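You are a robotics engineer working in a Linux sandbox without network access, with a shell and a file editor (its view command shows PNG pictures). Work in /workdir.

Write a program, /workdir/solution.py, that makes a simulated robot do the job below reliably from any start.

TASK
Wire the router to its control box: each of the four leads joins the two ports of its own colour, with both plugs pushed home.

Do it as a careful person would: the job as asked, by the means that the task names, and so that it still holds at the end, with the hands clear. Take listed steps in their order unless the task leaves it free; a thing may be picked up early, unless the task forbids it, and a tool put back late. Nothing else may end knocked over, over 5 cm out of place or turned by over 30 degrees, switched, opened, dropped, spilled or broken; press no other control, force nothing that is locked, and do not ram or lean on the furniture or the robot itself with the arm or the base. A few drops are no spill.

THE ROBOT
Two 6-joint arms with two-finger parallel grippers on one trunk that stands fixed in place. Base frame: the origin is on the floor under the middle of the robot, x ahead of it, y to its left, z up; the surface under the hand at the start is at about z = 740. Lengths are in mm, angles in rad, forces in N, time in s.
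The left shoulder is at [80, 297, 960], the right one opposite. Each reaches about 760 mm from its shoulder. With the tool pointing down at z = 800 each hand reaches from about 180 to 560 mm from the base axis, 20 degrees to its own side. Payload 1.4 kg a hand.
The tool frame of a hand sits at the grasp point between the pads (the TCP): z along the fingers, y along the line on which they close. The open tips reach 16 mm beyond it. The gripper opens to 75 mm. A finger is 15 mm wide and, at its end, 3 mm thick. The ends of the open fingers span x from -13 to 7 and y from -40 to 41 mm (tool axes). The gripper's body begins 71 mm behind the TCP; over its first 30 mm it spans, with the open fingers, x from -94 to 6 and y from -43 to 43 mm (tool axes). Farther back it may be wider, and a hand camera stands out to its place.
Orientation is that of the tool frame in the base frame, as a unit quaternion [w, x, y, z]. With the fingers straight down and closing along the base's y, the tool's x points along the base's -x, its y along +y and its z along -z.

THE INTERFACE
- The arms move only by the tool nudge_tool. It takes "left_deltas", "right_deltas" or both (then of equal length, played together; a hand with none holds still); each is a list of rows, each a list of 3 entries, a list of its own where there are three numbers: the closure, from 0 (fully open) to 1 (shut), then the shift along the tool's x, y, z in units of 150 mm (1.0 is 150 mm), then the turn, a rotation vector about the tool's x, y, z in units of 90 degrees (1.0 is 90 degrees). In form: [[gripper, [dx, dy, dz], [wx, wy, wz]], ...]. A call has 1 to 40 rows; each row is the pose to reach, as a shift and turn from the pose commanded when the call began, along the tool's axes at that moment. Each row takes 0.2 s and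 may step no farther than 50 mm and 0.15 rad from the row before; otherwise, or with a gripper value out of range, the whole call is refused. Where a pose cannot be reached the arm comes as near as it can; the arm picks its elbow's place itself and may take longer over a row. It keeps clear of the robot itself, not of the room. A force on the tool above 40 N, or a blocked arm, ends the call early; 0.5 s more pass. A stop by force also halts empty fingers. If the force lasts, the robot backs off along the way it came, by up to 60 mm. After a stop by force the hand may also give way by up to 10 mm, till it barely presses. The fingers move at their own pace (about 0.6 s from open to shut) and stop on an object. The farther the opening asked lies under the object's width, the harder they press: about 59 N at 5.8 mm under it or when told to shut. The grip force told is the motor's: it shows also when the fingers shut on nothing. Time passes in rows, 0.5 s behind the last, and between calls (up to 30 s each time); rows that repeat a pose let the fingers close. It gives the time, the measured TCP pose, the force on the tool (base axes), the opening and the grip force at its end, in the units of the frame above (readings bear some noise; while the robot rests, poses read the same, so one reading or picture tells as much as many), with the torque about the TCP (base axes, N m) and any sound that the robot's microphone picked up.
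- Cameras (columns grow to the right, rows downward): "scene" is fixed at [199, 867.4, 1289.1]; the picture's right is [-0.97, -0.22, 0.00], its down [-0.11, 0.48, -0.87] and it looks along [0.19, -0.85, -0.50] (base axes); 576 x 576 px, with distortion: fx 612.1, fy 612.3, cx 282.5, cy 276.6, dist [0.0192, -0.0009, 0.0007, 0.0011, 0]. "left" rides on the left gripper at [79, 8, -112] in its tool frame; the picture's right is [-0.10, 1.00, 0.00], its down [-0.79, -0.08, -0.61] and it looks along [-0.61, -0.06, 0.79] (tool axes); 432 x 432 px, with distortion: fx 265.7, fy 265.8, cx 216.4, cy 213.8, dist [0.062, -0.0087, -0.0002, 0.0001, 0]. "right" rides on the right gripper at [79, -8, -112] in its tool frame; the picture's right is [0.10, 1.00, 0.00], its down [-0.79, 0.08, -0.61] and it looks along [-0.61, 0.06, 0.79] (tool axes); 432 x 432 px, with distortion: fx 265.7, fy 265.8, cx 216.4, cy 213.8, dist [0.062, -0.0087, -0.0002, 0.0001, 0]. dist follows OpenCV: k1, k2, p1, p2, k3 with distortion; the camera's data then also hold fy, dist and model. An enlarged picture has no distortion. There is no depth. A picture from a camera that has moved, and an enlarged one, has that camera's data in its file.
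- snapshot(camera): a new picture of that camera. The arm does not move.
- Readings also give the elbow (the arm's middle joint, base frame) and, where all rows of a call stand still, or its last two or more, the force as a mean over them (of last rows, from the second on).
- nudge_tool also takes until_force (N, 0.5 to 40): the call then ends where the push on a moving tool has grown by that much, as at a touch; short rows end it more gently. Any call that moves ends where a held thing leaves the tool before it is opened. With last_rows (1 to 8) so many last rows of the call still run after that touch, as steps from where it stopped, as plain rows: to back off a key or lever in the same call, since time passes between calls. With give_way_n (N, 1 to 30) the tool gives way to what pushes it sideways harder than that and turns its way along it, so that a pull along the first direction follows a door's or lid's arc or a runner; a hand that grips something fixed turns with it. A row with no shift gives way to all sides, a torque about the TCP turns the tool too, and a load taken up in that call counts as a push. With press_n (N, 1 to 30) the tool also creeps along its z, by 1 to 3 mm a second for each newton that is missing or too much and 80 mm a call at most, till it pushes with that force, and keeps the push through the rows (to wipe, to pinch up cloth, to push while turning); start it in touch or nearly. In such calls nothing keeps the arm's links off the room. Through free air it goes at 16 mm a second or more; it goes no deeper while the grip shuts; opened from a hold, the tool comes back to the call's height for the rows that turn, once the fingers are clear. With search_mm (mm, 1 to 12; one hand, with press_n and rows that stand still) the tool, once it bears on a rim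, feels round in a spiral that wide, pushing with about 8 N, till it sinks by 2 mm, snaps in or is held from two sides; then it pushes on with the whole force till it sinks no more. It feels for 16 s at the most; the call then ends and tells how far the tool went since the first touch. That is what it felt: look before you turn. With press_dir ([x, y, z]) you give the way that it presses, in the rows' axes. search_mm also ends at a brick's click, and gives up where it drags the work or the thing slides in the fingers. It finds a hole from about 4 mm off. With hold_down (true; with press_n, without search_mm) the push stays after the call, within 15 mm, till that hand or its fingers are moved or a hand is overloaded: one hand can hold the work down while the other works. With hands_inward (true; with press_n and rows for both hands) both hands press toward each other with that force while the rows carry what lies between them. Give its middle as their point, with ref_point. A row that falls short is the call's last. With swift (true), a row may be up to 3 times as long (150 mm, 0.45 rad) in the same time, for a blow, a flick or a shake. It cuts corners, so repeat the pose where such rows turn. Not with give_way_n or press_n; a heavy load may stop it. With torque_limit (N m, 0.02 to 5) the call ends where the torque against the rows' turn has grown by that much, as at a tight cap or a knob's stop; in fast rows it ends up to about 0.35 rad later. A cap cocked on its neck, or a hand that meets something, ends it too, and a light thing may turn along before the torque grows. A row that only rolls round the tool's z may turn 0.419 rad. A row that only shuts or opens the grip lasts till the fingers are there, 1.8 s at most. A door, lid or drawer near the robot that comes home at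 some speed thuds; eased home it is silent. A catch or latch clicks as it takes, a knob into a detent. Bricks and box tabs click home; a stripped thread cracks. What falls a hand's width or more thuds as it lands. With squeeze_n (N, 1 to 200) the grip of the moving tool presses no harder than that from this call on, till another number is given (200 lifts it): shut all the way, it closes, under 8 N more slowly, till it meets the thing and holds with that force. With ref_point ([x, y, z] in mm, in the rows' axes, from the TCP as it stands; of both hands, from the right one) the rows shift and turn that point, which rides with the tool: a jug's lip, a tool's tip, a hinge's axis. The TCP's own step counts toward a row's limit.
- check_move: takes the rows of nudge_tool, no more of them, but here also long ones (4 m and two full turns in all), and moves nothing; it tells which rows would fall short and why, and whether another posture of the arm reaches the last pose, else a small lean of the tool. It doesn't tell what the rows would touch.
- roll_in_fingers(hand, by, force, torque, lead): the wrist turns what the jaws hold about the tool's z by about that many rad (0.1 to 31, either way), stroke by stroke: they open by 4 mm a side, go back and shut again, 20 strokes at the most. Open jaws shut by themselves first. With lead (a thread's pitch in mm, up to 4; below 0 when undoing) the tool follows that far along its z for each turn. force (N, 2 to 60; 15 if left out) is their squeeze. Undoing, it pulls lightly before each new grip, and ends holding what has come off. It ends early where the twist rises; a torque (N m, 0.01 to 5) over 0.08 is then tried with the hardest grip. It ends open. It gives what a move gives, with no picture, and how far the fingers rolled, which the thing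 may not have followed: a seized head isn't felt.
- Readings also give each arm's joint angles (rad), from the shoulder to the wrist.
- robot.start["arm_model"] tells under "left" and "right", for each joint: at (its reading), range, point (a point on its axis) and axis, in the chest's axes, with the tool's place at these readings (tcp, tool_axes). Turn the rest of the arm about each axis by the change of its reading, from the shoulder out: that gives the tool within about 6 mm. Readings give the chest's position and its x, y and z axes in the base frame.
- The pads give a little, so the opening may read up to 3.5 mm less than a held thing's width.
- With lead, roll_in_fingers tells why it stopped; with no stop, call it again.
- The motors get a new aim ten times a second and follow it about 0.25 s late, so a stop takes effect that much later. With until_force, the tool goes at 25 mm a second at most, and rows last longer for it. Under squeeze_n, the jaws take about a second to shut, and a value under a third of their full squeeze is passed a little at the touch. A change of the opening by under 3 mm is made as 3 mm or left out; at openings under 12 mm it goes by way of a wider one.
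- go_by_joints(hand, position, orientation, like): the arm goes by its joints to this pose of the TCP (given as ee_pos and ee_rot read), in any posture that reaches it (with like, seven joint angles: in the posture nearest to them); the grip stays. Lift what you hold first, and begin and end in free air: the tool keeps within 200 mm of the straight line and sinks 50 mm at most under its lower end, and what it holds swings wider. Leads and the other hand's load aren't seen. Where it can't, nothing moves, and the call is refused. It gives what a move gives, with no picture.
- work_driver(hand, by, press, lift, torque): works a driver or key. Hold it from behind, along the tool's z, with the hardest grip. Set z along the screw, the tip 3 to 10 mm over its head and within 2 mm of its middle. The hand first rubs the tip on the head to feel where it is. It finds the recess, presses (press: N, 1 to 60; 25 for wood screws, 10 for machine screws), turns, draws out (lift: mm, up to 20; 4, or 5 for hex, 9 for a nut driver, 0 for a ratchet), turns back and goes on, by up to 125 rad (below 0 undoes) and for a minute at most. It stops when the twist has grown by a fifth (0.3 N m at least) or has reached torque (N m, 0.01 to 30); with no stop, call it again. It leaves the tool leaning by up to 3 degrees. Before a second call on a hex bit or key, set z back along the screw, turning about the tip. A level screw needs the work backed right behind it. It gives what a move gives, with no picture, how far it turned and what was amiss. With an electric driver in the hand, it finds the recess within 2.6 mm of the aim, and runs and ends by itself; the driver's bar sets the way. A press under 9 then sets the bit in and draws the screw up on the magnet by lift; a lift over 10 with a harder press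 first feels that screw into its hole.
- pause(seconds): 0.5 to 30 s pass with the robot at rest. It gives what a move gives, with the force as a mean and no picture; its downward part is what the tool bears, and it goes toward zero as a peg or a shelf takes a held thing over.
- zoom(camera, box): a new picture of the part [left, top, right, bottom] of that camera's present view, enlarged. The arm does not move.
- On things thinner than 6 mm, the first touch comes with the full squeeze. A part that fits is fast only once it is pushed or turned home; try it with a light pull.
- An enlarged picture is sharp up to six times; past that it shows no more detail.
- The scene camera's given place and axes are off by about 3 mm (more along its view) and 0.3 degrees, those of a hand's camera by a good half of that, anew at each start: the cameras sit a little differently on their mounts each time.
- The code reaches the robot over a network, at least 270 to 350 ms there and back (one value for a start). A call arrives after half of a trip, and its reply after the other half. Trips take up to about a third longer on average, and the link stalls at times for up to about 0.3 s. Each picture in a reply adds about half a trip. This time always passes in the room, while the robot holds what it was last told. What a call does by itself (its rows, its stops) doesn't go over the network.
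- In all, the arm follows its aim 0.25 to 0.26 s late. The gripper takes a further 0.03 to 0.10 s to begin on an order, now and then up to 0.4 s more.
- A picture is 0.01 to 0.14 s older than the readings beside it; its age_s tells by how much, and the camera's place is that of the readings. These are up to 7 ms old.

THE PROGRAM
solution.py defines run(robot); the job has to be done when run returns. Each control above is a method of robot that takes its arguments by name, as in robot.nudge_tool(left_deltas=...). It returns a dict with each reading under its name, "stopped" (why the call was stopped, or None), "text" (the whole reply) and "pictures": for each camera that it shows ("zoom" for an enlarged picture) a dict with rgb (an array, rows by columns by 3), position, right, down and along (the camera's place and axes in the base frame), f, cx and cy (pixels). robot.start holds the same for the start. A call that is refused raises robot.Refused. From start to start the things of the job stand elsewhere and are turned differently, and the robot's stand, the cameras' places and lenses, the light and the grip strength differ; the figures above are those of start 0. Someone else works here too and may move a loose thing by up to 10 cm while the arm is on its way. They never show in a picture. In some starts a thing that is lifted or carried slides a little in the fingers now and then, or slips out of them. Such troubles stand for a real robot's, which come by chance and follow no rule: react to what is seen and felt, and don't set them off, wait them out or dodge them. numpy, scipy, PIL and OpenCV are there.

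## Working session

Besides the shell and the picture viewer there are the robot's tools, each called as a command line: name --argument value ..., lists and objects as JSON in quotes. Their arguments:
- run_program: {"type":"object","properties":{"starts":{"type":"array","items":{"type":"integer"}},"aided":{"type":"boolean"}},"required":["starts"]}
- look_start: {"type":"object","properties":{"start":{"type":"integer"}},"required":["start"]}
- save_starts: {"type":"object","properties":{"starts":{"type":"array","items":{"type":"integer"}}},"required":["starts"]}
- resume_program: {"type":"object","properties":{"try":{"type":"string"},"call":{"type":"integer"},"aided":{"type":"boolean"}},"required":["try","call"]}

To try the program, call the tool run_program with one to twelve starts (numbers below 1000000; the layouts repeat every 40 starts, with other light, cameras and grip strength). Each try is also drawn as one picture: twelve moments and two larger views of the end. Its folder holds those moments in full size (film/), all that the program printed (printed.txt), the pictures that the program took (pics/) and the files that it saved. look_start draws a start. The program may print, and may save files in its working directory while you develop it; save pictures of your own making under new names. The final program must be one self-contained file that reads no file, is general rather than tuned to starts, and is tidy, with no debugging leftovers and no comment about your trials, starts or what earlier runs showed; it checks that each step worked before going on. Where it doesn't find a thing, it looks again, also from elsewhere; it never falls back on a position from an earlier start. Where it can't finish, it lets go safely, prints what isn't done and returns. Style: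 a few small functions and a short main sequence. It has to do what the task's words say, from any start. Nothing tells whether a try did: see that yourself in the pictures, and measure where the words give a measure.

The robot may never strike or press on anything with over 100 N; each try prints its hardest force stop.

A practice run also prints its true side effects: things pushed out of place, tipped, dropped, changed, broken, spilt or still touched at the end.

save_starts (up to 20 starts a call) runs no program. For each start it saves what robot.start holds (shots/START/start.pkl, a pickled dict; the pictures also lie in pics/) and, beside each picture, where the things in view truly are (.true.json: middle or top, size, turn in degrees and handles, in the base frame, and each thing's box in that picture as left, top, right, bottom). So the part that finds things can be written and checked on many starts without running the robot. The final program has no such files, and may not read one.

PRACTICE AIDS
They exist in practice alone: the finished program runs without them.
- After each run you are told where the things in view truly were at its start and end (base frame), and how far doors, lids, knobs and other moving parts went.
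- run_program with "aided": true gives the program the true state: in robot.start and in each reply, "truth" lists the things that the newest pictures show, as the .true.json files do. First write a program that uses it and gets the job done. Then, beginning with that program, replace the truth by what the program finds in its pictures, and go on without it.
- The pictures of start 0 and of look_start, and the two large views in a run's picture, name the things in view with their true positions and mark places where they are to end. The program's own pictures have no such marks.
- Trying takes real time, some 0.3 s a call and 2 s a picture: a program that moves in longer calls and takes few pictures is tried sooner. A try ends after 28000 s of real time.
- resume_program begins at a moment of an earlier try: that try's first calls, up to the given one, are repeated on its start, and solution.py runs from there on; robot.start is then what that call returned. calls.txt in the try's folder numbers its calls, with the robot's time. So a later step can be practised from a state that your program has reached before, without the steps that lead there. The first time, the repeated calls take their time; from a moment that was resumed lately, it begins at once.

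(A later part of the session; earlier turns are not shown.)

View /workdir/tmp/t.png

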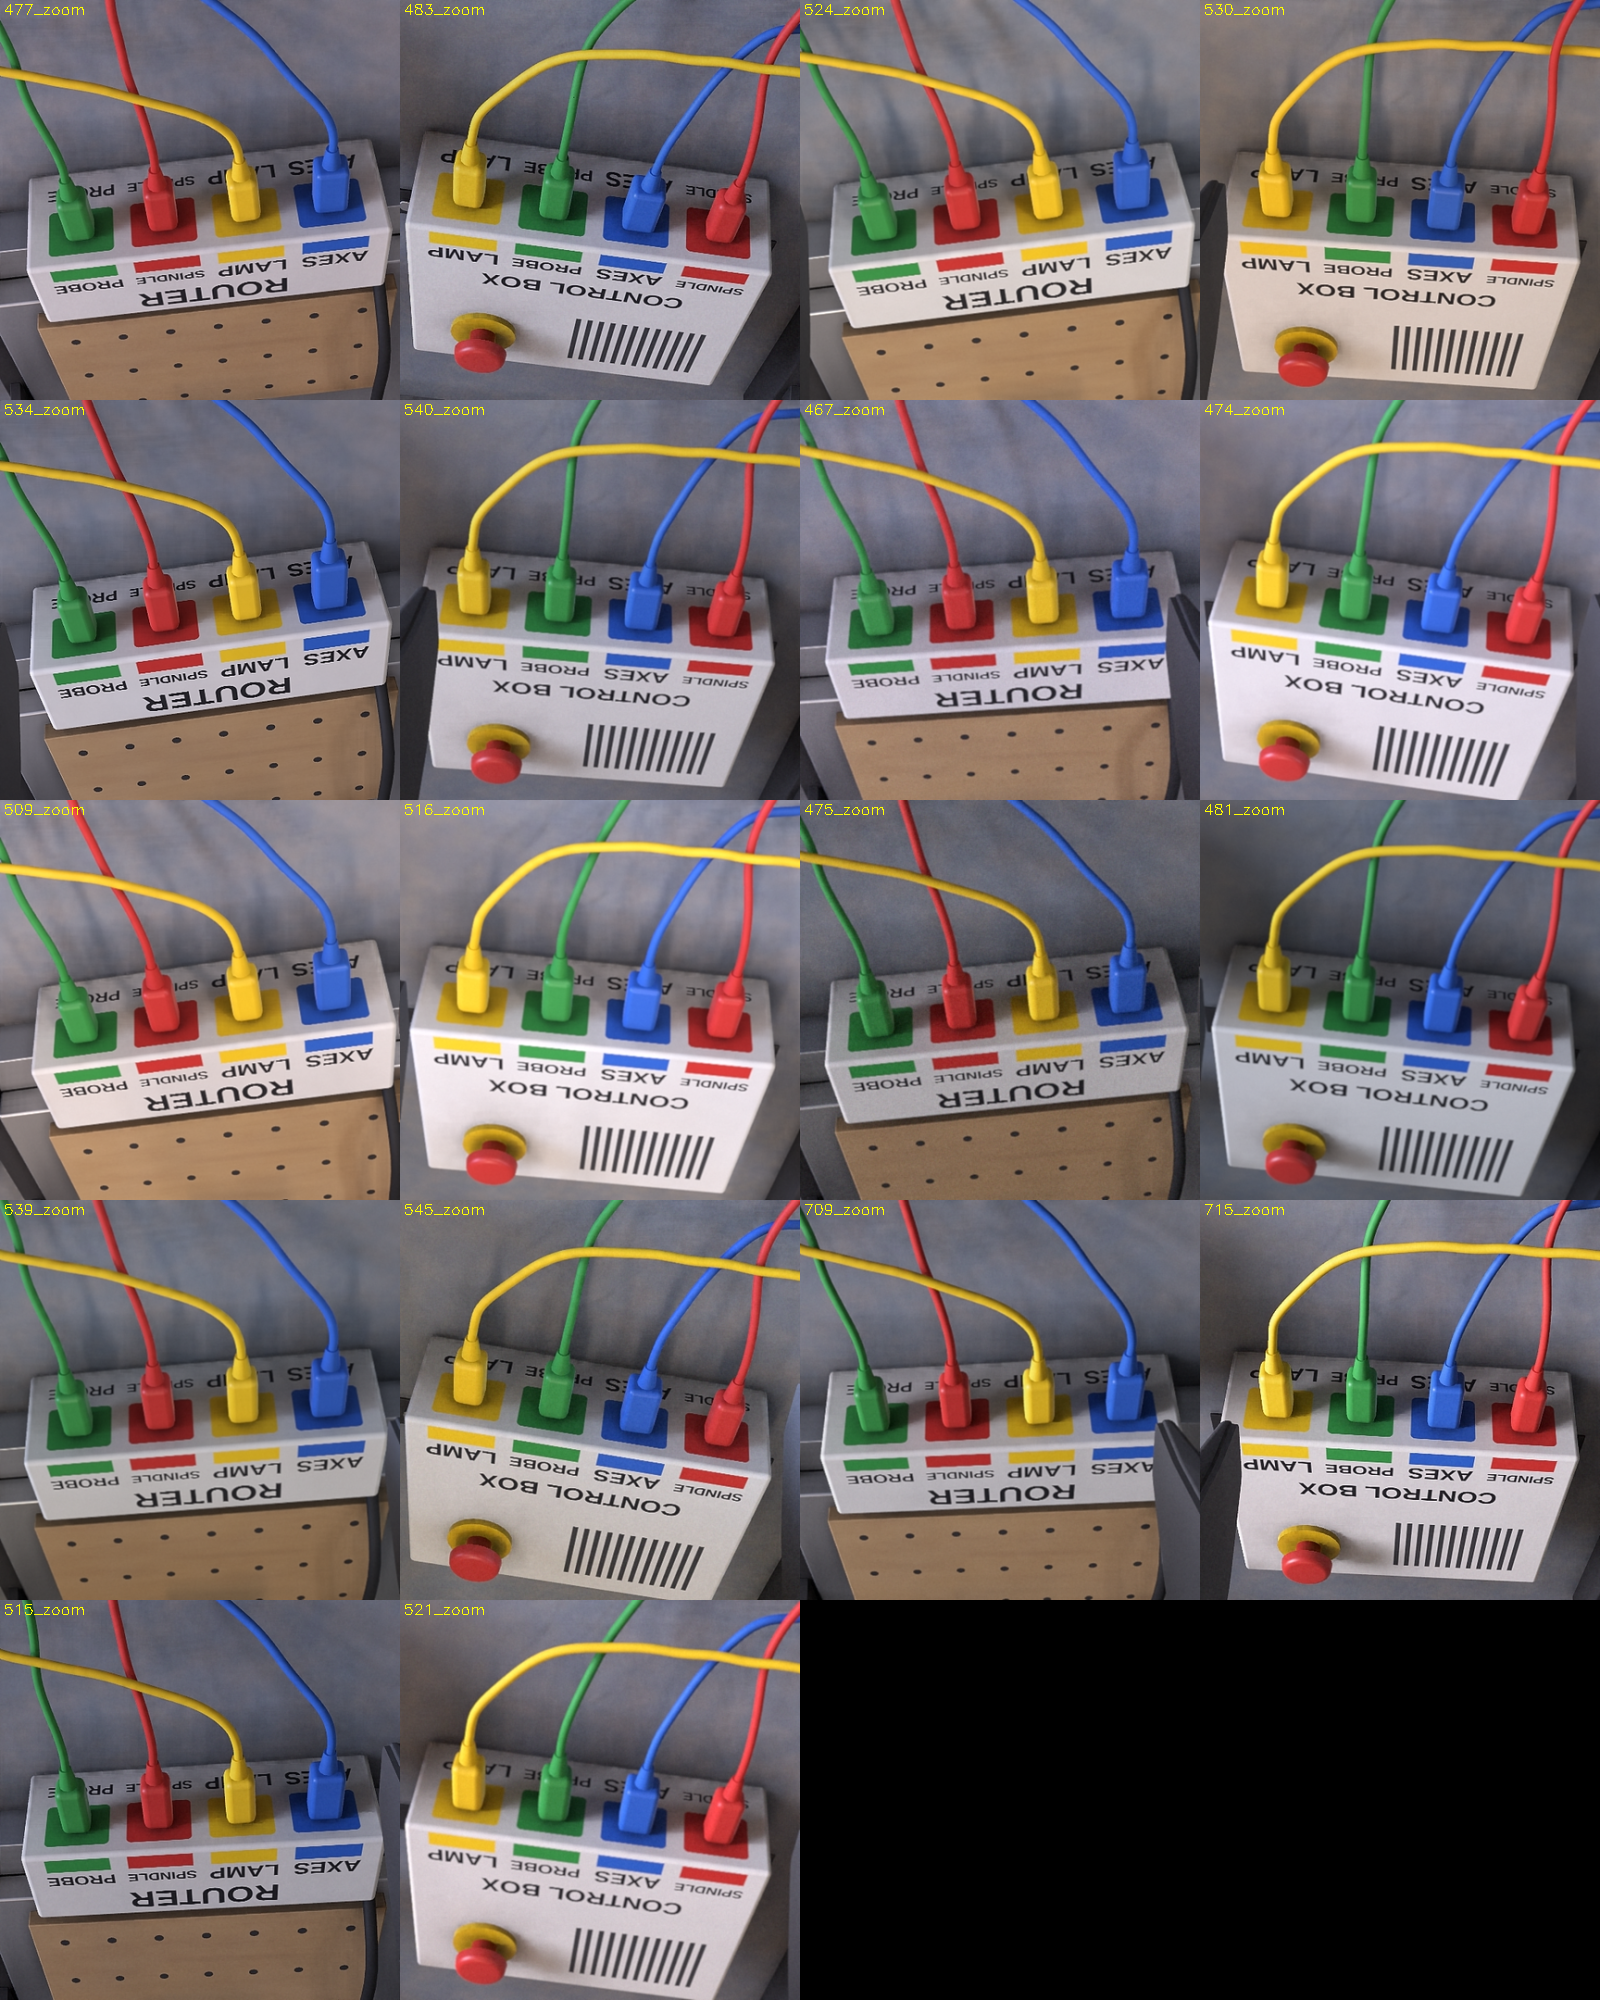

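View /workdir/runs/043_start5205/film.png

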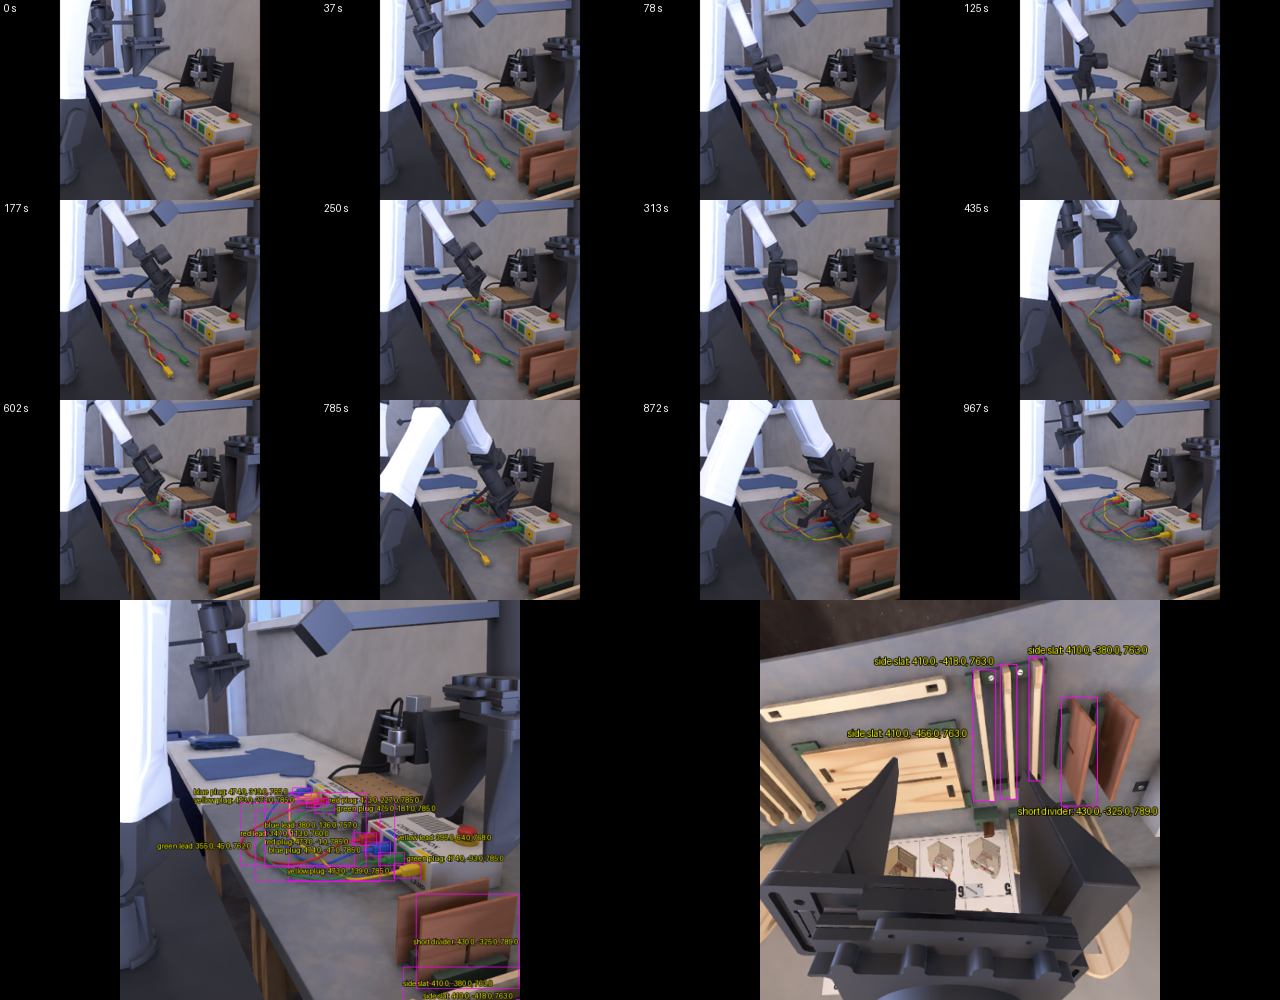

